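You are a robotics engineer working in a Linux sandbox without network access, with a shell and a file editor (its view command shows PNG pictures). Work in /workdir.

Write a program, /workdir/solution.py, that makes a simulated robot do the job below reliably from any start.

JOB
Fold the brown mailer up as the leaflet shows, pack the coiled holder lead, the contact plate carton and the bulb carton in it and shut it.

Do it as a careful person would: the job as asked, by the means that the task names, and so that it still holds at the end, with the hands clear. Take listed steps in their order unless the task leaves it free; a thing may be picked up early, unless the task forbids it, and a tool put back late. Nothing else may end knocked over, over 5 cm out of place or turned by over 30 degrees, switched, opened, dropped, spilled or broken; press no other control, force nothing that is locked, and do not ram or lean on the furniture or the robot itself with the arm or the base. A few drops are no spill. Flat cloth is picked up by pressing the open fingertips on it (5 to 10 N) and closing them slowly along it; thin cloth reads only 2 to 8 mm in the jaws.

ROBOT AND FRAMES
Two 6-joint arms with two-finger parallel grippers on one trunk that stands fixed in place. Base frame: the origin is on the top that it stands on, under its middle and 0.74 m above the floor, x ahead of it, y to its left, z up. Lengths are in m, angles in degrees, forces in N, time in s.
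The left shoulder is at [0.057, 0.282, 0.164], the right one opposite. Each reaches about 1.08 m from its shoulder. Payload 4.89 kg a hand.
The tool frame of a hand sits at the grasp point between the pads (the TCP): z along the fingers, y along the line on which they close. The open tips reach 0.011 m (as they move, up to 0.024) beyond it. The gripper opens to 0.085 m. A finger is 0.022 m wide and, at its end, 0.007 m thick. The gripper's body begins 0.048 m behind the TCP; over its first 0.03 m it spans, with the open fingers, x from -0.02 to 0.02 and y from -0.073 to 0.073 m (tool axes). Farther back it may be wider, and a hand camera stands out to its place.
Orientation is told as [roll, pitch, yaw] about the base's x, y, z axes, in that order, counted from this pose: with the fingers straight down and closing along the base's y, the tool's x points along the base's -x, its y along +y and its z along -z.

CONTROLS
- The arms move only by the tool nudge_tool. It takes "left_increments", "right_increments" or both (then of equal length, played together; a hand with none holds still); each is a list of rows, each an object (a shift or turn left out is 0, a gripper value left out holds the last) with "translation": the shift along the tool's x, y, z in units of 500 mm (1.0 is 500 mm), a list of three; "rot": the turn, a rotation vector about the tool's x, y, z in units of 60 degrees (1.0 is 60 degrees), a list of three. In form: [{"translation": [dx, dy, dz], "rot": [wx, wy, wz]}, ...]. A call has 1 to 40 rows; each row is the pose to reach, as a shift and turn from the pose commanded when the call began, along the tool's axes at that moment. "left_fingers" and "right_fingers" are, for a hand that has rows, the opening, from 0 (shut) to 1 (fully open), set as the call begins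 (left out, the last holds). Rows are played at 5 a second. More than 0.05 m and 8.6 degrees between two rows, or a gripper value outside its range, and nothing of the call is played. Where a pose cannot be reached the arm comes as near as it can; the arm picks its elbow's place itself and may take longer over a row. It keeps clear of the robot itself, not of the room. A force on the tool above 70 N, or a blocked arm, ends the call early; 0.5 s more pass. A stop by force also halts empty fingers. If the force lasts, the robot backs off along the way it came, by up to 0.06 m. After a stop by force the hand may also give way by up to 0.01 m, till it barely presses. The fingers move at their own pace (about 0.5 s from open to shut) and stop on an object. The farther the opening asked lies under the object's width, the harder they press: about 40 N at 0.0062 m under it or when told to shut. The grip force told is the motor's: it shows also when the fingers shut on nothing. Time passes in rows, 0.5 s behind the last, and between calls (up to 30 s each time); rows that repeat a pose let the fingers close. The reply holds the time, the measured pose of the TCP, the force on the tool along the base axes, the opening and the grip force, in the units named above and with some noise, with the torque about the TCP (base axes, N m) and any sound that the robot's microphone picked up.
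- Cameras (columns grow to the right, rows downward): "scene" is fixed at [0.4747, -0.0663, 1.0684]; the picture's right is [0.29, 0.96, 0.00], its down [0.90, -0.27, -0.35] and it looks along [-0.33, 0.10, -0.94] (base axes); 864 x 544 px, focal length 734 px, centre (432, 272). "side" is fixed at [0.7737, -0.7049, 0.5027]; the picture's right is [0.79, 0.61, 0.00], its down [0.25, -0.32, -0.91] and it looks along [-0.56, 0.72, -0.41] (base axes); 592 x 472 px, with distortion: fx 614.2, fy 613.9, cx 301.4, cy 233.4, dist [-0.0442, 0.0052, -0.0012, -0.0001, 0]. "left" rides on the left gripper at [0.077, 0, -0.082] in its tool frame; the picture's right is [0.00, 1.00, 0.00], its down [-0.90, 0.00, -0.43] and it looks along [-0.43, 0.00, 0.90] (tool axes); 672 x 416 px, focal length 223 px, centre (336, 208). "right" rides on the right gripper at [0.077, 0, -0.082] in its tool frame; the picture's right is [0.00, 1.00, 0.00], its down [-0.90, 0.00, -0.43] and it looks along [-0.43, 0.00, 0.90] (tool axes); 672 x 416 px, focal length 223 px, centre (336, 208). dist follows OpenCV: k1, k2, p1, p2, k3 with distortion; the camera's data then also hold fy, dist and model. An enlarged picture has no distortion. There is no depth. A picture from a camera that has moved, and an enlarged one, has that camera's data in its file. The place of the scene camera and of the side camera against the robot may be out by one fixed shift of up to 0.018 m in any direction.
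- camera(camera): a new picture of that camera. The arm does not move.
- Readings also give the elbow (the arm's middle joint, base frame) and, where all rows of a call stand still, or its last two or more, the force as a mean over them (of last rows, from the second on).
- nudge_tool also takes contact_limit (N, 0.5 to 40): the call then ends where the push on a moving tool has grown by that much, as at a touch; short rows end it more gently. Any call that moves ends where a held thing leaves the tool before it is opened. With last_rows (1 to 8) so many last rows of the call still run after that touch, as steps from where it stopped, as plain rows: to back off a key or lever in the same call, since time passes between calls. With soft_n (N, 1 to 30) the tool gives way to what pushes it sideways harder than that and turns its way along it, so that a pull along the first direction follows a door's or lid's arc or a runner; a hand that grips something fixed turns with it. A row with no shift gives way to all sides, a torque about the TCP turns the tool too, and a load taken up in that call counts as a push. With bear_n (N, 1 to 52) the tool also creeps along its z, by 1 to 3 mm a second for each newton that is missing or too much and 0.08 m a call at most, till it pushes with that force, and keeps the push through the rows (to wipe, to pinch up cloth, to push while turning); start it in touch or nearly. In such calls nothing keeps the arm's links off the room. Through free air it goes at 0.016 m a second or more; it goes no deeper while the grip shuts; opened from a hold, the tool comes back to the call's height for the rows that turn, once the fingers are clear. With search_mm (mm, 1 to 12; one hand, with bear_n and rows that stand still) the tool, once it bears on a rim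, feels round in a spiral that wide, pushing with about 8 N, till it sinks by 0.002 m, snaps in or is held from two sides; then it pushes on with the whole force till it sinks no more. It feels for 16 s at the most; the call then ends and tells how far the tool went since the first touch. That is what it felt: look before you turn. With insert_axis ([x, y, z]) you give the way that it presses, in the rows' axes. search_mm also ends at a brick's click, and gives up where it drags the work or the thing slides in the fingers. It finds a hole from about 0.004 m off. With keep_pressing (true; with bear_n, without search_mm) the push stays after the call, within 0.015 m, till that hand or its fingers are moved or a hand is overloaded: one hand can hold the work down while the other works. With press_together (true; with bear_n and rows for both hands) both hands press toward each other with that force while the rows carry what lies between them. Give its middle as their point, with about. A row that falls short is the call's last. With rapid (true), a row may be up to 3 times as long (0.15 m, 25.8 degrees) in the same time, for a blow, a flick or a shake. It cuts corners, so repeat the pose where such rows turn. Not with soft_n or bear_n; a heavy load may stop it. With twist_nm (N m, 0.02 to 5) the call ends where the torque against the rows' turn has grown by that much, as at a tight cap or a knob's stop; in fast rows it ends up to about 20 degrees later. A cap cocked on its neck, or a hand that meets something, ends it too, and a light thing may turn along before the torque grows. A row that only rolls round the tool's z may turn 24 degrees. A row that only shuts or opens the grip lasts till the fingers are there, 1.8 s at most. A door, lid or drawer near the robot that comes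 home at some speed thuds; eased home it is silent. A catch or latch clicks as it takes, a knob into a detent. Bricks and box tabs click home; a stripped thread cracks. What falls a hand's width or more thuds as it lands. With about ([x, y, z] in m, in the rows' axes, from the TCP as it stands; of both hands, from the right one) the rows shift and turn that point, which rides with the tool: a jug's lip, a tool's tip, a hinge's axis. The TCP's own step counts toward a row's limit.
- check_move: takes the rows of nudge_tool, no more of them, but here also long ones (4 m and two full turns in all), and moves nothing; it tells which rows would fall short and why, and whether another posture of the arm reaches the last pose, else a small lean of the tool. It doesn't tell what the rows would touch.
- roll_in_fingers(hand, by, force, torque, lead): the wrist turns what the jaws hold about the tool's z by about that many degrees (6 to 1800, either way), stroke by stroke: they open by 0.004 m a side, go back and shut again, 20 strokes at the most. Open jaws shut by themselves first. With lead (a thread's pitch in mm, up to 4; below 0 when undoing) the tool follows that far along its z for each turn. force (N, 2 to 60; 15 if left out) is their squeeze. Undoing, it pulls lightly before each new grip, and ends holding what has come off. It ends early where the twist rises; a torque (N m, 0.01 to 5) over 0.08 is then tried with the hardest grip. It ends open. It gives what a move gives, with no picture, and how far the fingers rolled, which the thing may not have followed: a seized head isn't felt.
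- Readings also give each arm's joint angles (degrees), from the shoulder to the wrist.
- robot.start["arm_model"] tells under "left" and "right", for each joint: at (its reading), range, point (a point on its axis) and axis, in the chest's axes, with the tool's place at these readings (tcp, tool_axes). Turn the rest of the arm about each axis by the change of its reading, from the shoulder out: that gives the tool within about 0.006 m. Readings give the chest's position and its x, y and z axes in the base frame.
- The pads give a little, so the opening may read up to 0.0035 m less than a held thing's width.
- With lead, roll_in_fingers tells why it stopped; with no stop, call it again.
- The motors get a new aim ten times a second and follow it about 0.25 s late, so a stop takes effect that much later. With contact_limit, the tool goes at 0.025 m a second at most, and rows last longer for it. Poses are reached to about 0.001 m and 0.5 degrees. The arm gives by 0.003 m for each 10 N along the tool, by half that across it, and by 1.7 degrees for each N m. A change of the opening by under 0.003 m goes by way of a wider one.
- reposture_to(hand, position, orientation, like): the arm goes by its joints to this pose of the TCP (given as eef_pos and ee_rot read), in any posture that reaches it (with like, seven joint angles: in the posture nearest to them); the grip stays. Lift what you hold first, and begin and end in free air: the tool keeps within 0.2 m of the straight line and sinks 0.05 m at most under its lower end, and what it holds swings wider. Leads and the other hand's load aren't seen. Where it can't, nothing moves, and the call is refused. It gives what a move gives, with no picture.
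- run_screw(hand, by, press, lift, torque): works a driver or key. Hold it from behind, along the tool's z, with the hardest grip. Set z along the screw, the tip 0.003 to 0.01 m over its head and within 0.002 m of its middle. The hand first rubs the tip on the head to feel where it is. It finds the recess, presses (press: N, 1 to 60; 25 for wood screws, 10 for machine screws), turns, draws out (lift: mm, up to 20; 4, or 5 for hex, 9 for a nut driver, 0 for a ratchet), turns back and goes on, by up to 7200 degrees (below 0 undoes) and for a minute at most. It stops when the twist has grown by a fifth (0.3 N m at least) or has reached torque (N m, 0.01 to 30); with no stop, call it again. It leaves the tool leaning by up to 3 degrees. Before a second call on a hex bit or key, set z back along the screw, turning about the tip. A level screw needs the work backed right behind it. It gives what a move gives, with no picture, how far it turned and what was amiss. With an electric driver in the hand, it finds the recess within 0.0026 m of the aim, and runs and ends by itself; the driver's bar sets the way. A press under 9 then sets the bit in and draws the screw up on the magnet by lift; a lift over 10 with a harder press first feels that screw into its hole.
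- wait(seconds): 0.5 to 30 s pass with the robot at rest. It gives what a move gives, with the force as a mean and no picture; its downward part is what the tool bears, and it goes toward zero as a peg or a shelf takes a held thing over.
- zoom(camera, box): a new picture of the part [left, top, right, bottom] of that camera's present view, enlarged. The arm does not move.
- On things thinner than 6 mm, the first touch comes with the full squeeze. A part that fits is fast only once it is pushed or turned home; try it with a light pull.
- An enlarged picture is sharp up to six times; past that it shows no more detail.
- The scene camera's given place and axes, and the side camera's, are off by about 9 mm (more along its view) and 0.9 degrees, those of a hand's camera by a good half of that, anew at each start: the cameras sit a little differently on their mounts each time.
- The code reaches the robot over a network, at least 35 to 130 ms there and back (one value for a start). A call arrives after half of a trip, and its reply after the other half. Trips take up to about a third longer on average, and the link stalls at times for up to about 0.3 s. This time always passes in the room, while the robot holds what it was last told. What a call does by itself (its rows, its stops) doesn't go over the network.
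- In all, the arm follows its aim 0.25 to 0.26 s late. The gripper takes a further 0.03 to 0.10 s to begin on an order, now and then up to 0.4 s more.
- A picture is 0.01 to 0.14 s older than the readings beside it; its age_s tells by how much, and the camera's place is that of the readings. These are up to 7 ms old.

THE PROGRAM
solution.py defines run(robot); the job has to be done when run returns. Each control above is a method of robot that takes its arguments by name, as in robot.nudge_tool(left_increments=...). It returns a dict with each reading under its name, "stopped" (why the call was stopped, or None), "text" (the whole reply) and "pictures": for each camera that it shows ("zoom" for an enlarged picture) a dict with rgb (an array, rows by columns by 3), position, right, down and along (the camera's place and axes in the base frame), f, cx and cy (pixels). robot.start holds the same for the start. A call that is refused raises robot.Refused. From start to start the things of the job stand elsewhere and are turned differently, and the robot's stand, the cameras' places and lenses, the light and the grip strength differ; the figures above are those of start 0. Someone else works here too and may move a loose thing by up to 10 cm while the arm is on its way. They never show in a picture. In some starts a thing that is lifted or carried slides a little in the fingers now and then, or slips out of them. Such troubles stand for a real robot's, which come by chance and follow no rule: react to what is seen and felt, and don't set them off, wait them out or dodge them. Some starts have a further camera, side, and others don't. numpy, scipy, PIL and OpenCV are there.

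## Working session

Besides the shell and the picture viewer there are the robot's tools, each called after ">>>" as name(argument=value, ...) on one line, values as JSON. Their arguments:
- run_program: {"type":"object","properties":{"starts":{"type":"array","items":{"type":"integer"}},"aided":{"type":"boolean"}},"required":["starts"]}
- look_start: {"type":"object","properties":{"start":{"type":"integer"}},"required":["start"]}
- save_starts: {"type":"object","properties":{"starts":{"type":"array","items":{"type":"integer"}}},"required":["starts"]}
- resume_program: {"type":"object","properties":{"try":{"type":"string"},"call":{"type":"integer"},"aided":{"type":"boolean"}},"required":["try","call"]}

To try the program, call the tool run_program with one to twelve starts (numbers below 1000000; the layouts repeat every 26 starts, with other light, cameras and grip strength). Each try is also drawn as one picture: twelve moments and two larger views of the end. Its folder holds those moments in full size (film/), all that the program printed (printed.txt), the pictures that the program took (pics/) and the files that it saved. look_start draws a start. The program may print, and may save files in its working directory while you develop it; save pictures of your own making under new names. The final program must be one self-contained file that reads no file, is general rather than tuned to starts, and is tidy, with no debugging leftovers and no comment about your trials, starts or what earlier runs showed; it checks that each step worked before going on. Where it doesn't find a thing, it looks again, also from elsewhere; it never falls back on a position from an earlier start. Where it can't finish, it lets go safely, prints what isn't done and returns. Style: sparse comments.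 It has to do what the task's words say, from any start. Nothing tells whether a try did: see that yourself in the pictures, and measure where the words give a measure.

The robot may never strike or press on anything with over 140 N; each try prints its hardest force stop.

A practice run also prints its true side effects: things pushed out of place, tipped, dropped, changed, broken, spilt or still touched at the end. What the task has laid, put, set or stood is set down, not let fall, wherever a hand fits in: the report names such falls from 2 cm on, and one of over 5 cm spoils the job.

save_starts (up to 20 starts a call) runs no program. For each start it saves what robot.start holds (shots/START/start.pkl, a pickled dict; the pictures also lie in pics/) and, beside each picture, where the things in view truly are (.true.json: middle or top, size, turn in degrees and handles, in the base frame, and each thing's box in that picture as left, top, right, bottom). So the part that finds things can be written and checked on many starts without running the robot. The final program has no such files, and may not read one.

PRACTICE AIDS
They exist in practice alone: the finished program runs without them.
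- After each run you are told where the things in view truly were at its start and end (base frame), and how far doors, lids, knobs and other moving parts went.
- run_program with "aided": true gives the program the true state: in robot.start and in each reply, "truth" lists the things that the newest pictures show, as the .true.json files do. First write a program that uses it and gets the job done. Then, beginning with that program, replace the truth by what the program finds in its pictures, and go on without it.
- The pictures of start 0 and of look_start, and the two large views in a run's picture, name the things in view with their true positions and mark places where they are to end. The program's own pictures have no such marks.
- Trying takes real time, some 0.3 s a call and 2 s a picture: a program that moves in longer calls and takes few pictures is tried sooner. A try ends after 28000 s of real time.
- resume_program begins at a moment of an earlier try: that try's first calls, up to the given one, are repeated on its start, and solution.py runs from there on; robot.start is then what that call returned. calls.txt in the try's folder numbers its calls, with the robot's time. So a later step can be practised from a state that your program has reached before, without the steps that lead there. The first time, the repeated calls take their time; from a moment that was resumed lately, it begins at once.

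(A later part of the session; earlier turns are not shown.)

```bash
cd /workdir && wc -l dev/p/*.py && cat dev/p/30_vision.py
```

```text
  120 dev/p/00_geom.py
  200 dev/p/10_rig.py
   62 dev/p/20_model.py
  247 dev/p/30_vision.py
  118 dev/p/35_scene.py
  298 dev/p/40_fold.py
  258 dev/p/50_pack.py
   69 dev/p/60_shut.py
   45 dev/p/90_run.py
    1 dev/p/t_all.py
   24 dev/p/t_drag.py
   25 dev/p/t_fold.py
   18 dev/p/t_lid.py
  161 dev/p/t_log.py
   15 dev/p/t_pack.py
   21 dev/p/t_probe.py
    2 dev/p/t_res.py
   29 dev/p/t_seat.py
   17 dev/p/t_sq.py
   27 dev/p/t_survey.py
 1757 total


BLACK, BLUE, YELLOW = 1, 2, 3


class View:
    """A picture of a hand's camera. Its colours are measured against the table's."""

    def __init__(self, rig, picture, hand):
        self.rig, self.hand = rig, hand
        self.place = vec(*picture['position']) * 1000
        self.axes = np.column_stack([picture[k] for k in ('right', 'down', 'along')])
        self.f, self.centre = picture['f'], vec(picture['cx'], picture['cy']) - 0.5
        red, green, blue = np.log(cv2.GaussianBlur(picture['rgb'].astype(np.float32), (0, 0), 0.6) + 3).transpose(2, 0, 1)
        warm, lemon = red - blue, 2 * green - red - blue
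        light = np.exp(np.maximum(np.maximum(red, green), blue))
        x, y, _ = self.ground(np.dstack(np.indices(warm.shape)[::-1])).transpose(2, 0, 1)
        self.ahead = np.where((x > -120) & (np.abs(y) < 540), x, np.inf)
        plain = self.over_table() & (x > 0) & (light > 75) & (np.abs(lemon) < 0.25)
        if hand.cast is None:
            if plain.sum() < 1000:
                raise Trouble('the table is not in view')
            grey = plain & (warm < np.percentile(warm[plain], 10) + 0.15)
            hand.cast = np.median(warm[grey]), np.median(lemon[grey])
        self.warm, self.lemon = warm - hand.cast[0], lemon - hand.cast[1]
        self.excess = np.exp(red) - np.exp(blue + hand.cast[0])
        grey = plain & (np.abs(self.warm) < 0.15)
        usual = np.median(light[grey]) if grey.any() else 135
        self.light, self.white = light / usual, light > min(1.45 * usual, 235)
        self.shade = (np.abs(self.warm) < 0.19) & (self.light > 0.3)
        self.table = self.shade & (self.light > 0.42)
        self.card = (self.warm > 0.27) & (self.warm < 0.95) & (self.lemon < 0.25) & (self.light > 0.22)

    def over_table(self):
        return self.ahead < self.rig.edge - 3

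    def colours(self):
        around = cv2.morphologyEx(self.light, cv2.MORPH_CLOSE, np.ones((13, 13)))
        yellow = (self.warm > 0.27) & (self.lemon > np.interp(self.light, [1.2, 1.5], [0.3, 0.14])) & (self.light > 0.25)
        blue = (self.warm < -0.25) & (self.light > 0.15)
        black = (self.light < np.clip(0.62 * around, 0.3, 0.5)) & (self.warm < 0.52)
        return np.select([yellow, blue, black], [YELLOW, BLUE, BLACK])

    def camera(self):
        return self.place + self.axes @ self.hand.mount[:3], self.axes @ spin(self.hand.mount[3:])

    def project(self, points):
        place, R = self.camera()
        q = (points - place) @ R
        return q[..., :2] / np.maximum(q[..., 2:], 5) * self.f + self.centre

    def ground(self, pixels, height=0):
        place, R = self.camera()
        ray = (pixels - self.centre) / self.f @ R.T[:2] + R[:, 2]
        return place + ray * (height - place[2]) / np.minimum(ray[..., 2:], -0.01)


def pick(image, pixels, order=0):
    return map_coordinates(image.astype(np.float32), np.moveaxis(pixels[..., ::-1], -1, 0), order=order)


def table_edge(views):
    """How far ahead the table ends."""
    xs, found = np.arange(200.0, 520), []
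    grid = np.dstack(np.broadcast_arrays(xs, np.arange(-420.0, 300, 6)[:, None], 0))
    for view in views:
        pixels = view.project(grid)
        for table, floor in zip(pick(view.table, pixels), pick(view.card, pixels)):
            last = np.flatnonzero(np.convolve(table, np.ones(12))[:len(xs)] == 12)
            if len(last) and floor[last[-1] + 4:last[-1] + 14].sum() == 10:
                found.append(xs[last[-1]] + 0.5)
    found = np.array(found)
    agree = max((found[np.abs(found - x) < 4] for x in found), key=len, default=[])
    if len(agree) < 25:
        raise Trouble('the edge of the table is not seen')
    return float(np.median(agree))


def best_cover(views, angles, around, reach, turn, n):
    """Of a grid of frames, the one that lays the mailer over most card and least table."""
    points = folded(angles, *FACES)
    shifts = np.array([(x, y, 0) for x in np.linspace(-reach, reach, n) for y in np.linspace(-reach, reach, n)])
    maps = [(view.card & view.over_table()) * 1.0 - view.table for view in views]
    best = []
    for yaw in around.yaw + np.linspace(-turn, turn, max(n, turn // 3 + 1)):
        placed = Frame(*around.c[:2], yaw).point(points) + shifts[:, None]
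        score = sum(pick(m, view.project(placed)).sum(1) for m, view in zip(maps, views))
        best.append((score.max(), *(around.c + shifts[score.argmax()])[:2], yaw))
    return Frame(*max(best)[1:])


def seek(views, angles, around, turn):
    return best_cover(views, angles, best_cover(views, angles, around, 120, turn, 21), 14, 5, 7)


def covered(view, frame, angles):
    mask = np.zeros(view.warm.shape, np.uint8)
    for (*_, outline), R, t in zip(PANELS.values(), *fold(angles)):
        corners = np.array([(x, y, z) for x, y in outline for z in (0, CARD)]) @ R.T + t
        cv2.fillConvexPoly(mask, cv2.convexHull(np.int32(np.round(view.project(frame.point(corners)) * 8))), 1, shift=3)
    return mask


def sticks_out(views, frame, angles, other):
    """Whether card is seen where the mailer with these angles has none, but one with the other angles would."""
    points, votes = frame.point(folded(other, *FACES)), 0
    for view in views:
        beside = view.over_table() & (cv2.dilate(covered(view, frame, angles), np.ones((9, 9))) == 0)
        votes += pick(beside * (view.card * 1.0 - view.table), view.project(points)).sum()
    return votes > 2


def silhouette(view, frame, angles):
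    """The points of the mailer's edges that outline it in a view: panels, points, pixels and outward normals."""
    mask = covered(view, frame, angles)
    panel, points, along = (np.concatenate([a, a]) for a in EDGES)
    under, upper, ahead = (view.project(frame.point(folded(angles, panel, points + d))) for d in (0, CARD * UP, along))
    normal = (ahead - under)[:, ::-1] * [1, -1] * np.repeat([1, -1], len(panel) // 2)[:, None]
    normal /= np.linalg.norm(normal, axis=1, keepdims=True) + 1e-9
    top = np.sum((upper - under) * normal, axis=1, keepdims=True) > 0
    pixels = np.where(top, upper, under)
    inside, rim, outside = (pick(mask, pixels + d * normal) for d in (-4, 1.8, 5))
    keep = (inside == 1) & (rim == 0) & (outside == 0) & (pick(view.over_table(), pixels + 5 * normal) == 1)
    return panel[keep], (points + top * CARD * UP)[keep], pixels[keep], normal[keep]


def card_edges(view, pixels, normal, reach):
    """Along each normal, how far off the nearest step from card to table lies (nan: none)."""
    t = np.arange(-reach - 4, reach + 4.1, 0.5)
    line = pixels[:, None] + t[:, None] * normal[:, None]
    brown, card, table = pick(view.excess, line, 1), pick(view.card, line), pick(view.shade, line)
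    rows, n = np.arange(len(pixels)), len(t) - 16
    inner, outer = (sum(brown[:, k + d:k + d + n] for d in range(4)) / 4 for k in (0, 13))
    half = (inner + outer) / 2
    here, beyond = brown[:, 8:8 + n], brown[:, 9:9 + n]
    step = (here >= half) & (beyond < half) & (card[:, 2:2 + n] * table[:, 14:14 + n] == 1) & (inner > 1.5 * outer)
    k = np.argmin(np.where(step, np.abs(t[8:8 + n]), np.inf), axis=1)
    part = (here - half)[rows, k] / np.maximum((here - beyond)[rows, k], 1e-6)
    return np.where(step[rows, k], t[8 + k] + 0.5 * part, np.nan)


def fit_mailer(views, frame, angles, hands=()):
    """Fits the mailer's outline to the views; with it the creases that can give and the mounts of these hands' cameras.

    Gives the frame, the angles, the share of the outline that agrees and the frame's uncertainty.
    """
    loose = [name for name in angles if name[0] not in ('outer', 'top', 'inner')]
    start = np.concatenate([frame.values(), [angles[name] for name in loose], np.zeros(6 * len(hands))])

    def unpack(x):
        for hand, mount in zip(hands, x[3 + len(loose):].reshape(-1, 6)):
            hand.mount = mount.copy()
        return Frame(*x[:3]), {**angles, **dict(zip(loose, x[3:]))}

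    def misses(x, seen):
        frame, angles = unpack(x)
        return np.concatenate([np.sum((view.project(frame.point(folded(angles, panel, points))) - target) * weight, axis=1)
                               for view, panel, points, target, weight in seen])

    def cost(x, seen, spread, soft):
        return np.concatenate([(x - start) / spread, soft * np.arcsinh(misses(x, seen) / soft)])

    x = start
    for reach, give in ((12, 0.1), (8, 0.5), (5, 3), (3, 3), (2, 3)):
        seen, clear = [], 0
        for view in views:
            frame, bent = unpack(x)
            panel, points, pixels, normal = silhouette(view, frame, bent)
            off = card_edges(view, pixels, normal, reach)
            ok = ~np.isnan(off)
            near = np.maximum(1, 200 / np.linalg.norm(frame.point(folded(bent, panel, points)) - view.place, axis=1))
            seen.append((view, panel[ok], points[ok], (pixels + off[:, None] * normal)[ok], (normal / near[:, None])[ok]))
            known = view.card | view.table
            clear += np.sum(pick(known, pixels - 4 * normal) * pick(known, pixels + 4 * normal))
        spread = np.concatenate([[15, 15, 8], [give] * len(loose), [4, 4, 4, 0.6, 0.6, 0.6] * len(hands)])
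        fit = least_squares(cost, x, args=(seen, spread, reach / 5), x_scale=spread, max_nfev=15)
        x = fit.x
    agree = np.sum(np.abs(misses(x, seen)) < 1.3) / max(clear, 40)
    doubt = np.sqrt(np.diag(np.linalg.pinv(fit.jac.T @ fit.jac))[:3])
    return *unpack(x), agree, doubt


class Item:
    """A thing to be packed: its size, its colour and, once seen, its frame."""

    def __init__(self, name, size, colour):
        self.name, self.size, self.colour, self.frame = name, vec(*size), colour, None
        self.round = size[0] == size[1]
        rim = [level(a)[:2] for a in range(0, 360, 15)] if self.round else [(1, 1), (1, -1), (-1, -1), (-1, 1)]
        self.corners = np.array([(x / 2, y / 2, z) for x, y in rim for z in (0, 1)]) * self.size

    def sightings(self, view):
        """The frames that fit a patch of its colour, white print and glare included, with their misfit in mm."""
        gap = 1 + 2 * max(3, round(4 * view.f / (view.place[2] - self.size[2])))
        mask = np.uint8(view.colours == self.colour)
        if not self.round:
            mask |= cv2.dilate(mask, np.ones((4 * gap, 4 * gap))) & view.white & (view.lemon < 0.3)
        if self.colour == BLUE:  # the yellow carton has a blue stripe
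            yellow = cv2.morphologyEx(np.uint8(view.colours == YELLOW), cv2.MORPH_OPEN, np.ones((3, 3)))
            mask &= 1 - cv2.dilate(yellow, np.ones((2 * gap + 1, 2 * gap + 1)))
        mask = cv2.morphologyEx(mask, cv2.MORPH_CLOSE, np.ones((gap, gap)))
        ways = np.array([level(a)[:2] for a in range(0, 360, 10)]).T
        found = []
        for contour in cv2.findContours(mask, cv2.RETR_EXTERNAL, cv2.CHAIN_APPROX_SIMPLE)[0]:
            hull = cv2.convexHull(contour)[:, 0]
            middle = view.ground((hull.min(0) + hull.max(0)) / 2, self.size[2] / 2)
            scale = (middle - view.camera()[0]) @ view.camera()[1][:, 2] / view.f
            area = cv2.contourArea(hull) * scale ** 2 / (self.size[0] * self.size[1])
            if not (0.45 < area < 4 and -110 < middle[0] < view.rig.edge + 10 and abs(middle[1]) < 530
                    and norm(middle) > 60 and all(norm(middle - hand.arm.base) > 85 for hand in view.rig.hands)):
                continue
            within = cv2.fillConvexPoly(np.zeros_like(mask), hull, 1) == 1
            if np.bincount(view.colours[within], minlength=4)[1:].argmax() + 1 != self.colour:
                continue
            extent = (hull @ ways).max(0) + 0.4

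            def misfit(x, extent=extent, scale=scale):
                return ((view.project(Frame(*x).point(self.corners)) @ ways).max(0) - extent) * scale

            fit = min((least_squares(misfit, [*middle[:2], yaw], loss='soft_l1', max_nfev=25)
                       for yaw in ([0] if self.round else [0, 45, 90, 135])), key=lambda f: f.cost)
            found.append((float(np.sqrt(np.mean(fit.fun ** 2))), Frame(*fit.x)))
        return [f for f in found if f[0] < 6]

    def spot(self, views):
        """Takes the best sighting of the place that most views agree on; tells whether there was one."""
        found = [f for view in views for f in self.sightings(view)]
        if not found:
            return False
        best = min(found, key=lambda f: f[0] - 5 * sum(norm(f[1].c - g[1].c) < 12 for g in found))[1]
        before = self.frame.yaw if self.frame else 0
        self.frame = Frame(*best.c[:2], 0 if self.round else before + (best.yaw - before + 90) % 180 - 90)
        return True

    def distance(self, point):
        """How far a point lies beside its outline."""
        local = np.abs(self.frame.local(point)[..., :2])
        if self.round:
            return np.linalg.norm(local, axis=-1) - self.size[0] / 2
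        return np.linalg.norm(np.maximum(local - self.size[:2] / 2, 0), axis=-1)


def items():
    return (Item('coiled holder lead', (47, 47, 17), BLACK),
            Item('contact plate carton', (56, 32, 20), BLUE),
            Item('bulb carton', (60, 28, 28), YELLOW))
```

```bash
cd /workdir && cat dev/p/35_scene.py && cat dev/crop.py
```

```text
def eye(at, toward, tilt=0):
    """The pose that puts a hand's camera at a place; untilted, it looks straight down."""
    R = axes(lean(level(toward), 25.5 + tilt), -level(toward))
    return vec(*at) - R @ EYE, R


class Scene:
    """What is known of the mailer and the things to be packed, and the looking that keeps it true."""

    def __init__(self, robot):
        self.rig = Rig(robot)
        self.left, self.right = self.hands = self.rig.hands
        self.box, self.angles, self.holder, self.load = None, {}, None, None
        self.views, self.measured, self.spans = [], {}, {}
        self.coil, self.plates, self.bulb = self.items = items()

    def hand(self, side):
        return self.left if side > 0 else self.right

    def pose(self, tip, z, x, opening=0):
        return self.box.tool(vec(*tip), z, x, opening)

    def standing(self):
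        return self.box if self.angles.get('back', 0) > 20 else None

    def fly(self, hand, pose, grip=None):
        """Takes a hand to a pose; over the top of the lid, if that stands near its way."""
        over = self.standing() and min(self.box.local(p[0])[0] for p in (hand.aim, pose)) < 45
        hand.glide(*[shifted(p, (255 - p[0][2]) * UP) for p in (hand.aim, pose) if over and p[0][2] < 255], pose, grip=grip)

    def rest(self, hand):
        hand.rise(85)
        hand.glide(eye((360, hand.side * 270, 270), hand.side * 22, 20), grip=85)

    def back_off(self, hand):
        if hand.tip()[2] < 200:
            hand.grip(min(85, hand.opening() + 14))
            hand.move(backed(hand.pose(), 60))

    def look_round(self, hand):
        self.rest(hand)
        views = [hand.look()]
        for y, toward, tilt in ((40, 0, 15), (30, 60, 8), (0, -75, 0)):
            self.fly(hand, eye((230 + 5 * tilt, hand.side * y, 365 if self.standing() else 290), hand.side * toward, tilt))
            views.append(hand.look())
        self.rest(hand)
        return views

    def survey(self):
        """Finds the table's edge, the flat mailer and the things, and with them how the cameras sit."""
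        self.rest(self.right)
        views = self.look_round(self.left) + self.look_round(self.right)
        self.rig.edge = table_edge(views)
        box = best_cover(views[1::4], {}, Frame(220, 0, 0), 220, 180, 25)
        box, _, agree, _ = fit_mailer(views, best_cover(views, {}, box, 18, 6, 7), {}, self.hands)
        if agree < 0.75:
            raise Trouble('the flat mailer is not made out')
        self.box, self.rig.edge = box, table_edge(views)
        for item in self.items:
            if not item.spot(views):
                self.find(item, self.right)

    def find(self, item, hand):
        if not (item.spot([hand.look()]) or any(item.spot(self.look_round(h)) for h in (hand, self.hand(-hand.side)))):
            raise Trouble(f'the {item.name} is not found')

    def fit(self, views):
        for turn in (0, 12, 45):
            box = seek(views, self.angles, self.box, turn) if turn else self.box
            box, measured, agree, doubt = fit_mailer(views, box, self.angles)
            if agree > 0.6 and doubt.max() < 0.85:
                self.box, self.measured, self.views = box, measured, views
                return True
        return False

    def track(self, idle):
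        """Looks at the mailer again, if need be from elsewhere with the idle hand; tells whether it is where it was."""
        before, views = self.box, [hand.look() for hand in self.hands if hand.eye_height() > 120]
        if not self.fit(views):
            idle.glide(eye((self.rig.edge + 40, idle.side * 130, 400), idle.side * 30, 5))
            views.append(idle.look())
            self.rest(idle)
            if not self.fit(views):
                raise Trouble('the mailer is not seen as it should be')
        return norm(self.box.c - before.c) < 5 and abs(self.box.yaw - before.yaw) < 3

    def gauge(self, name):
        """How far a wall is bent already, by an earlier attempt."""
        if name in self.angles:
            views = [hand.look() for hand in self.hands]
            shapes = [{**self.angles, name: angle} for angle in range(0, 91, 15)]
            fits = [fit_mailer(views, seek(views, angles, self.box, 45), angles) for angles in shapes]
            self.box, measured, _, _ = max(fits, key=lambda fit: fit[2])
            self.angles[name] = max(0, measured[name])
        return self.angles.setdefault(name, 0)

    def approach(self, hand, place, grip):
        """Brings a hand to a pose at the mailer while the other one watches whether the mailer stays put."""
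        for _ in range(4):
            self.fly(hand, place(), grip)
            if self.track(self.hand(-hand.side)):
                return
        raise Trouble('the mailer does not lie still')

    def confirm(self, idle, bent):
        """Takes creases to be bent to these angles, once the cameras show their flaps gone from where they were."""
        before, self.angles = self.angles, {**self.angles, **bent}
        try:
            self.track(idle)
            for name, part in itertools.product(bent, (0, 0.5)):
                angle = np.interp(part, [0, 1], [before.get(name, 0), bent[name]])
                if sticks_out(self.views, self.box, self.measured, {**self.measured, name: angle}):
                    raise Trouble('a flap has sprung back')
        except Trouble:
            self.angles = before
            raise
"""crop.py RUN:n[:l,t,r,b] .. : picture and colour classes"""
import sys
args=sys.argv[1:]; ims=[]
for a in args:
    a=a.split(':'); sys.argv=['x',a[0]]
    exec(open('/workdir/dev/show.py').read().split("if __name__")[0])
    l,t,r,b=map(int,a[2].split(',')) if len(a)>2 else (250,120,420,240)
    for s in D['shots']:
        if s['n']==int(a[1]):
            v=view_of(s); rgb=s['pic']['rgb'][:,:,::-1]
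            c=v.colours; m=np.zeros_like(rgb); m[v.white]=(255,255,255); m[c==1]=(90,90,90); m[c==2]=(255,0,0); m[c==3]=(0,255,255)
            ims.append(np.hstack([cv2.resize(p[t:b,l:r],(510,510*(b-t)//(r-l)),interpolation=cv2.INTER_NEAREST) for p in (rgb,m)]))
            print(s['n'],[(i.name[:5],[(round(e,1),f.values().round(1)) for e,f in i.sightings(v)]) for i in items()])
cv2.imwrite('/tmp/a.png',np.vstack(ims))
```

```bash
cd /workdir && cat dev/p/00_geom.py dev/p/10_rig.py dev/p/20_model.py
```

```text
"""Folds the mailer, packs the coil and the two cartons in it and shuts it. Lengths are in mm, angles in degrees."""
import contextlib
import functools
import itertools
import math

import cv2
import numpy as np
from scipy.ndimage import map_coordinates
from scipy.optimize import least_squares
from scipy.spatial.transform import Rotation

EX, EY, UP = np.eye(3)
DOWN = -UP
SIDE = {'left': 1, 'right': -1}
EYE = np.array([77.0, 0, -82])


class Trouble(Exception):
    """A step did not work out."""


def vec(*a):
    return np.array(a, float)


def sin(a):
    return math.sin(math.radians(a))


def cos(a):
    return math.cos(math.radians(a))


def norm(v):
    return float(np.linalg.norm(v))


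def unit(v):
    return np.asarray(v, float) / norm(v)


def level(a):
    return vec(cos(a), sin(a), 0)


def upward(a):
    return vec(cos(a), 0, sin(a))


def bearing(v):
    return math.degrees(math.atan2(v[1], v[0]))


def spin(v):
    return cv2.Rodrigues(np.radians(np.asarray(v, float)))[0]


def rotvec(R):
    return Rotation.from_matrix(R).as_rotvec(degrees=True)


def axes(z, x):
    z = unit(z)
    x = unit(x - z * np.dot(x, z))
    return np.column_stack([x, np.cross(z, x), z])


def lean(toward, by):
    """The way the fingers point when the hand leans toward a level direction."""
    return DOWN * cos(by) - toward * sin(by)


def tip_reach(opening):
    return float(np.interp(opening, [10, 30, 50, 70, 85], [24, 23, 20.5, 16, 11]))


def tool(tip, z, x, opening=0):
    """The TCP's pose that puts the middle of the fingertips at tip; x is the camera's side."""
    R = axes(z, x)
    return tip - R[:, 2] * tip_reach(opening), R


def shifted(pose, by):
    return pose[0] + by, pose[1]


def backed(pose, by):
    return shifted(pose, -by * pose[1][:, 2])


def steps(a, b, most):
    return np.linspace(a, b, max(1, math.ceil(abs(b - a) / most)) + 1)[1:]


class Frame:
    """A place on the table with a heading."""

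    def __init__(self, x, y, yaw):
        self.c, self.yaw, self.R = vec(x, y, 0), yaw, spin(UP * yaw)

    def values(self):
        return vec(*self.c[:2], self.yaw)

    def point(self, p):
        return self.c + np.asarray(p, float) @ self.R.T

    def local(self, p):
        return (p - self.c) @ self.R

    def tool(self, tip, z, x, opening=0):
        return tool(self.point(tip), self.R @ z, self.R @ x, opening)

    def carry(self, pose, goal):
        """Where a pose that is fixed to this frame comes when the frame moves to goal."""
        return goal.point(self.local(pose[0])), goal.R @ self.R.T @ pose[1]

    def toward(self, goal):
        a, b = self.values(), goal.values()
        return [Frame(*(a + (b - a) * s)) for s in steps(0, 1, 1 / max(1, norm((b - a) / [15, 15, 4])))]


class Arm:
    """Kinematics of one arm, from the model that the robot gives."""
    USED = [0, 1, 3, 4, 5, 6]

    def __init__(self, model, chest):
        self.at = np.array(model['at'])[self.USED]
        self.low, self.high = np.array(model['range'])[self.USED].T
        self.points = np.array(model['point'])[self.USED] * 1000 + chest
        self.dirs = np.array([unit(model['axis'][i]) for i in self.USED])
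        self.tcp = np.array(model['tcp']) * 1000 + chest
        self.tool = Rotation.from_matrix(np.array(model['tool_axes']).T).as_matrix()
        self.base = self.points[0] * [1, 1, 0]

    def forward(self, q):
        R, t, points, dirs = np.eye(3), np.zeros(3), [], []
        for p, a, d in zip(self.points, self.dirs, q - self.at):
            points.append(R @ p + t)
            dirs.append(R @ a)
            S = spin(a * d)
            R, t = R @ S, t + R @ (p - S @ p)
        return R @ self.tcp + t, R @ self.tool, np.array(points), np.array(dirs)

    def solve(self, pose, q):
        q = np.array(q, float)
        for _ in range(60):
            t, S, points, dirs = self.forward(q)
            error = np.concatenate([pose[0] - t, 300 * cv2.Rodrigues(pose[1] @ S.T)[0].ravel()])
            if norm(error) < 0.2:
                return q
            J = np.vstack([np.cross(dirs, t - points).T, 300 * dirs.T])
            d = np.degrees(J.T @ np.linalg.solve(J @ J.T + 10 * np.eye(6), error))
            q += d / max(1, np.abs(d).max() / 20)
        return None

    def posture(self, pose):
        """Elbow-up joint angles for a pose, or None where it is out of reach."""
        seed = vec(45, 0, 110, 110, 90, 0)
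        _, S, _, dirs = self.forward(seed)
        twist = Rotation.from_matrix(S.T @ pose[1]).as_quat()[2:]
        seed[5] = math.degrees(2 * math.atan2(*twist)) * np.dot(dirs[5], S[:, 2])
        q = self.solve(pose, seed)
        if q is None:
            return None
        q[5] = (q[5] + 180) % 360 - 180
        return q if np.all(q > self.low + 1) and np.all(q < self.high - 1) else None

    def glide(self, start, goal, arc):
        """Poses along a straight line, or an arc about the base, turning the way round that the wrist allows."""
        q0, q1 = self.posture(start), self.posture(goal)
        if q0 is None or q1 is None:
            raise Trouble('a pose is out of reach')
        if norm(rotvec(start[1].T @ goal[1])) < 5 and norm(start[0] - goal[0]) < 100:
            return [goal]
        way = []
        for s in np.arange(1, 7) / 7:
            line, (swung, R, _) = start[0] + (goal[0] - start[0]) * s, self.forward(q0 + (q1 - q0) * s)[:3]
            way.append((vec(*swung[:2], line[2]) if arc else line, R))
        return way + [goal]

    def roomy(self, pose, box=None):
        """Whether the arm keeps off its shoulder, the things behind the trunk, the wall on the left and a standing lid."""
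        q = self.posture(pose)
        if q is None:
            return False
        elbow, forearm, cuff = self.forward(q)[2][2:5]
        points = np.array([forearm, cuff] + [backed(pose, by)[0] for by in (0, 80, 160, 242)])
        if box and np.linalg.norm(np.maximum(np.abs(box.local(points) + 45 * EX) - (35, 75, 210), 0), axis=1).min() < 95:
            return False
        return norm((points[-1] - self.base)[:2]) > 235 and points[:, 0].min() > -70 and max(elbow[1], forearm[1] - 20) < 485


class Hand:
    """One gripper, moved by absolute poses."""

    def __init__(self, rig, name):
        start = rig.robot.start
        self.rig, self.name, self.side = rig, name, SIDE[name]
        self.arm = Arm(start['arm_model'][name], vec(*start['chest position']) * 1000)
        self.aim = self.pose()
        self.mount, self.cast = np.zeros(6), None

    def read(self, what):
        return np.array(self.rig.last[f'{self.name}_{what}'], float)

    def pose(self):
        R = Rotation.from_euler('xyz', self.read('ee_rot'), degrees=True).as_matrix()
        return self.read('eef_pos') * 1000, R @ np.diag([-1.0, 1, -1])

    def opening(self):
        return float(self.read('opening')) * 1000

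    def tip(self):
        p, R = self.pose()
        return p + R[:, 2] * tip_reach(self.opening())

    def eye_height(self):
        p, R = self.pose()
        return (p + R @ EYE)[2]

    def force(self):
        return self.read('mean force' if f'{self.name}_mean force' in self.rig.last else 'force')

    def rows(self, poses):
        p0, R0 = self.aim
        return {f'{self.name}_increments': [{'translation': (R0.T @ (p - p0) / 500).tolist(),
                                             'rot': (rotvec(R0.T @ R) / 60).tolist()} for p, R in poses]}

    def split(self, poses):
        """Rows short enough for the robot, through these poses."""
        fine = []
        for (p, R), (q, S) in zip([self.aim] + poses, poses):
            w = rotvec(R.T @ S)
            fine += [(p + (q - p) * s, R @ spin(w * s)) for s in steps(0, 1, 1 / max(1, norm(q - p) / 40, norm(w) / 8))]
        return fine

    def move(self, *poses, grip=None, **options):
        """Goes through the poses; tells whether a touch that was asked for ended the move."""
        todo, moving = list(poses), poses[-1] is not self.aim
        if norm(self.force()) < 2.5:
            self.aim = self.pose()
        for _ in range(12):
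            todo = self.split(todo)
            n = next((i for i, (_, R) in enumerate(todo) if i == 40 or norm(rotvec(self.aim[1].T @ R)) > 150), len(todo))
            if grip is not None:
                options[f'{self.name}_fingers'] = min(1.0, grip / 85)
            stopped = self.rig.call('nudge_tool', **self.rows(todo[:n]), **options)['stopped']
            if stopped:
                for hand in self.rig.hands:
                    hand.aim = hand.pose()
                if 'held thing' in stopped:
                    todo = todo[min(range(n), key=lambda i: norm(todo[i][0] - self.aim[0])):]
                    continue
                if 'contact_limit' in options and 'as was asked' in stopped:
                    return True
                raise Trouble(f'the {self.name} hand was {stopped.split(";")[0]}')
            self.aim, todo, grip = todo[n - 1], todo[n:], None
            options.pop(f'{self.name}_fingers', None)
            if moving and norm(self.pose()[0] - self.aim[0]) > 7 + 0.5 * norm(self.force()):
                self.aim = self.pose()
                raise Trouble(f'the {self.name} hand fell short')
            if not todo:
                return False
        raise Trouble(f'the {self.name} hand keeps stopping')

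    def grip(self, opening):
        self.move(*[self.aim] * 3, grip=opening)
        return self.opening()

    def way(self, poses, arc):
        return [p for a, b in zip((self.aim,) + poses, poses) for p in self.arm.glide(a, b, arc)]

    def glide(self, *poses, grip=None, arc=False):
        self.move(*self.way(poses, arc), grip=grip)

    def can(self, *poses, box=None):
        """Whether the hand can swing through the poses, keeping off the lid of this box."""
        if not all(self.arm.roomy(pose, box) for pose in poses):
            return False
        way = self.way(poses, True)
        return (all(self.arm.roomy(pose, box) for pose in way)
                and 'fall short' not in self.rig.call('check_move', **self.rows(way))['text'])

    def rise(self, height):
        if self.tip()[2] < height - 5:
            self.move(shifted(self.pose(), (height - self.tip()[2]) * UP))

    def press(self, touching, force):
        """From a pose that just touches, presses down with about this force and keeps it up."""
        depth, more = 0, 2
        while depth < force / 2 + 6:
            self.move(*[shifted(touching, (depth + min(more, 0.7 * k)) * DOWN) for k in range(1, 4 + int(more / 0.7))])
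            if self.force()[2] > 0.85 * force:
                return
            depth, more = depth + more, np.clip((force - self.force()[2]) / 4, 0.5, 4)
        raise Trouble(f'the {self.name} hand finds nothing to press on')

    def look(self):
        return View(self.rig, self.rig.call('camera', camera=self.name)['pictures'][self.name], self)


class Rig:
    def __init__(self, robot):
        self.robot, self.last, self.clicks, self.edge = robot, robot.start, 0, 280
        self.left, self.right = self.hands = [Hand(self, name) for name in SIDE]

    def call(self, control, **arguments):
        try:
            reply = getattr(self.robot, control)(**arguments)
        except self.robot.Refused as why:
            raise Trouble(f'{control} was refused: {why}') from why
        if 'left_eef_pos' in reply:
            self.last = reply
        self.clicks += sum(line.startswith('heard') and 'click' in line for line in reply['text'].split('\n'))
        return reply

    def wait(self, seconds):
        for _ in range(math.ceil(seconds / 30)):
            self.call('wait', seconds=min(seconds, 30))


# The mailer's own axes: X toward the front wall, Y along it, Z up, from the middle of its bottom.
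CARD, WALL_X, WALL_Y, WALL_TOP = 3, 51.3, 82.9, 56.5


def blank():
    """Each panel of the flat mailer: its parent, a point on its crease, the crease's axis, its outline."""
    def both(*half):
        return list(half) + [(x, -y) for x, y in half[::-1]]

    corner = [(-234.5 - 22 * sin(a), 45.7 + 22 * cos(a)) for a in range(0, 91, 18)]
    panels = {'bottom': (None, (0, 0), EY, both((WALL_X, WALL_Y), (-WALL_X, WALL_Y))),
              'front': ('bottom', (WALL_X, 0), -EY, both((106, 80), (WALL_X, 80))),
              'back': ('bottom', (-WALL_X, 0), EY, both((-WALL_X, 80), (-106.4, 80))),
              'lid': ('back', (-106.4, 0), EY, both((-106.4, 72.3), (-207, 72.3))),
              'tuck': ('lid', (-207, 0), EY, both((-207, 67.7), *corner))}
    ear = [(54.5, 80), (104, 80), (103, 102), (88, 127), (58, 127), (54.5, 123.5)]
    wing = [(-109.5, 72.3), (-111.5, 81), (-117.5, 93), (-127, 104), (-139, 112.5), (-153, 118.5), (-184.5, 118.5),
            (-201, 72.3)]
    for s in (1, -1):
        for name, parent, outline in (
                ('front ear', 'front', ear), ('back ear', 'back', [(-x, y) for x, y in ear]), ('wing', 'lid', wing),
                ('outer', 'bottom', [(52.8, WALL_Y), (52.8, 138.1), (-52.8, 138.1), (-52.8, WALL_Y)]),
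                ('top', ('outer', s), [(48.8, 138.1), (48.5, 145.3), (-48.5, 145.3), (-48.8, 138.1)]),
                ('inner', ('top', s), [(48.5, 145.3), (45.7, 197.7), (-45.7, 197.7), (-48.5, 145.3)])):
            panels[name, s] = (parent, (0, s * outline[0][1]), s * EX, [(x, s * y) for x, y in outline])
    return panels


PANELS = blank()


def fold(angles):
    """Each panel's rotation and shift for these crease angles."""
    folds = {None: (np.eye(3), np.zeros(3))}
    for name, (parent, at, axis, _) in PANELS.items():
        (R, t), S, p = folds[parent], spin(axis * angles.get(name, 0)), vec(*at, CARD / 2)
        folds[name] = R @ S, t + R @ (p - S @ p)
    return [np.array(part) for part in zip(*(folds[name] for name in PANELS))]


def folded(angles, panel, points):
    R, t = fold(angles)
    return np.einsum('nij,nj->ni', R[panel], points) + t[panel]


def samples():
    """Points over the panels' faces, and points along their edges with the edges' directions."""
    faces, edges = [], []
    for i, (*_, outline) in enumerate(PANELS.values()):
        grid = itertools.product(range(-250, 110, 14), range(-196, 197, 14))
        faces += [(i, x, y, CARD / 2) for x, y in grid if cv2.pointPolygonTest(np.float32(outline), (x, y), False) > 0]
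        for a, b in zip(outline, outline[1:] + outline[:1]):
            a, b = vec(*a, 0), vec(*b, 0)
            n = max(1, round(norm(b - a) / 5))
            edges += [(i, *(a + (b - a) * (k + 0.5) / n), *unit(b - a)) for k in range(n)]
    faces, edges = np.array(faces), np.array(edges)
    return (faces[:, 0].astype(int), faces[:, 1:]), (edges[:, 0].astype(int), edges[:, 1:4], edges[:, 4:])


FACES, EDGES = samples()
```

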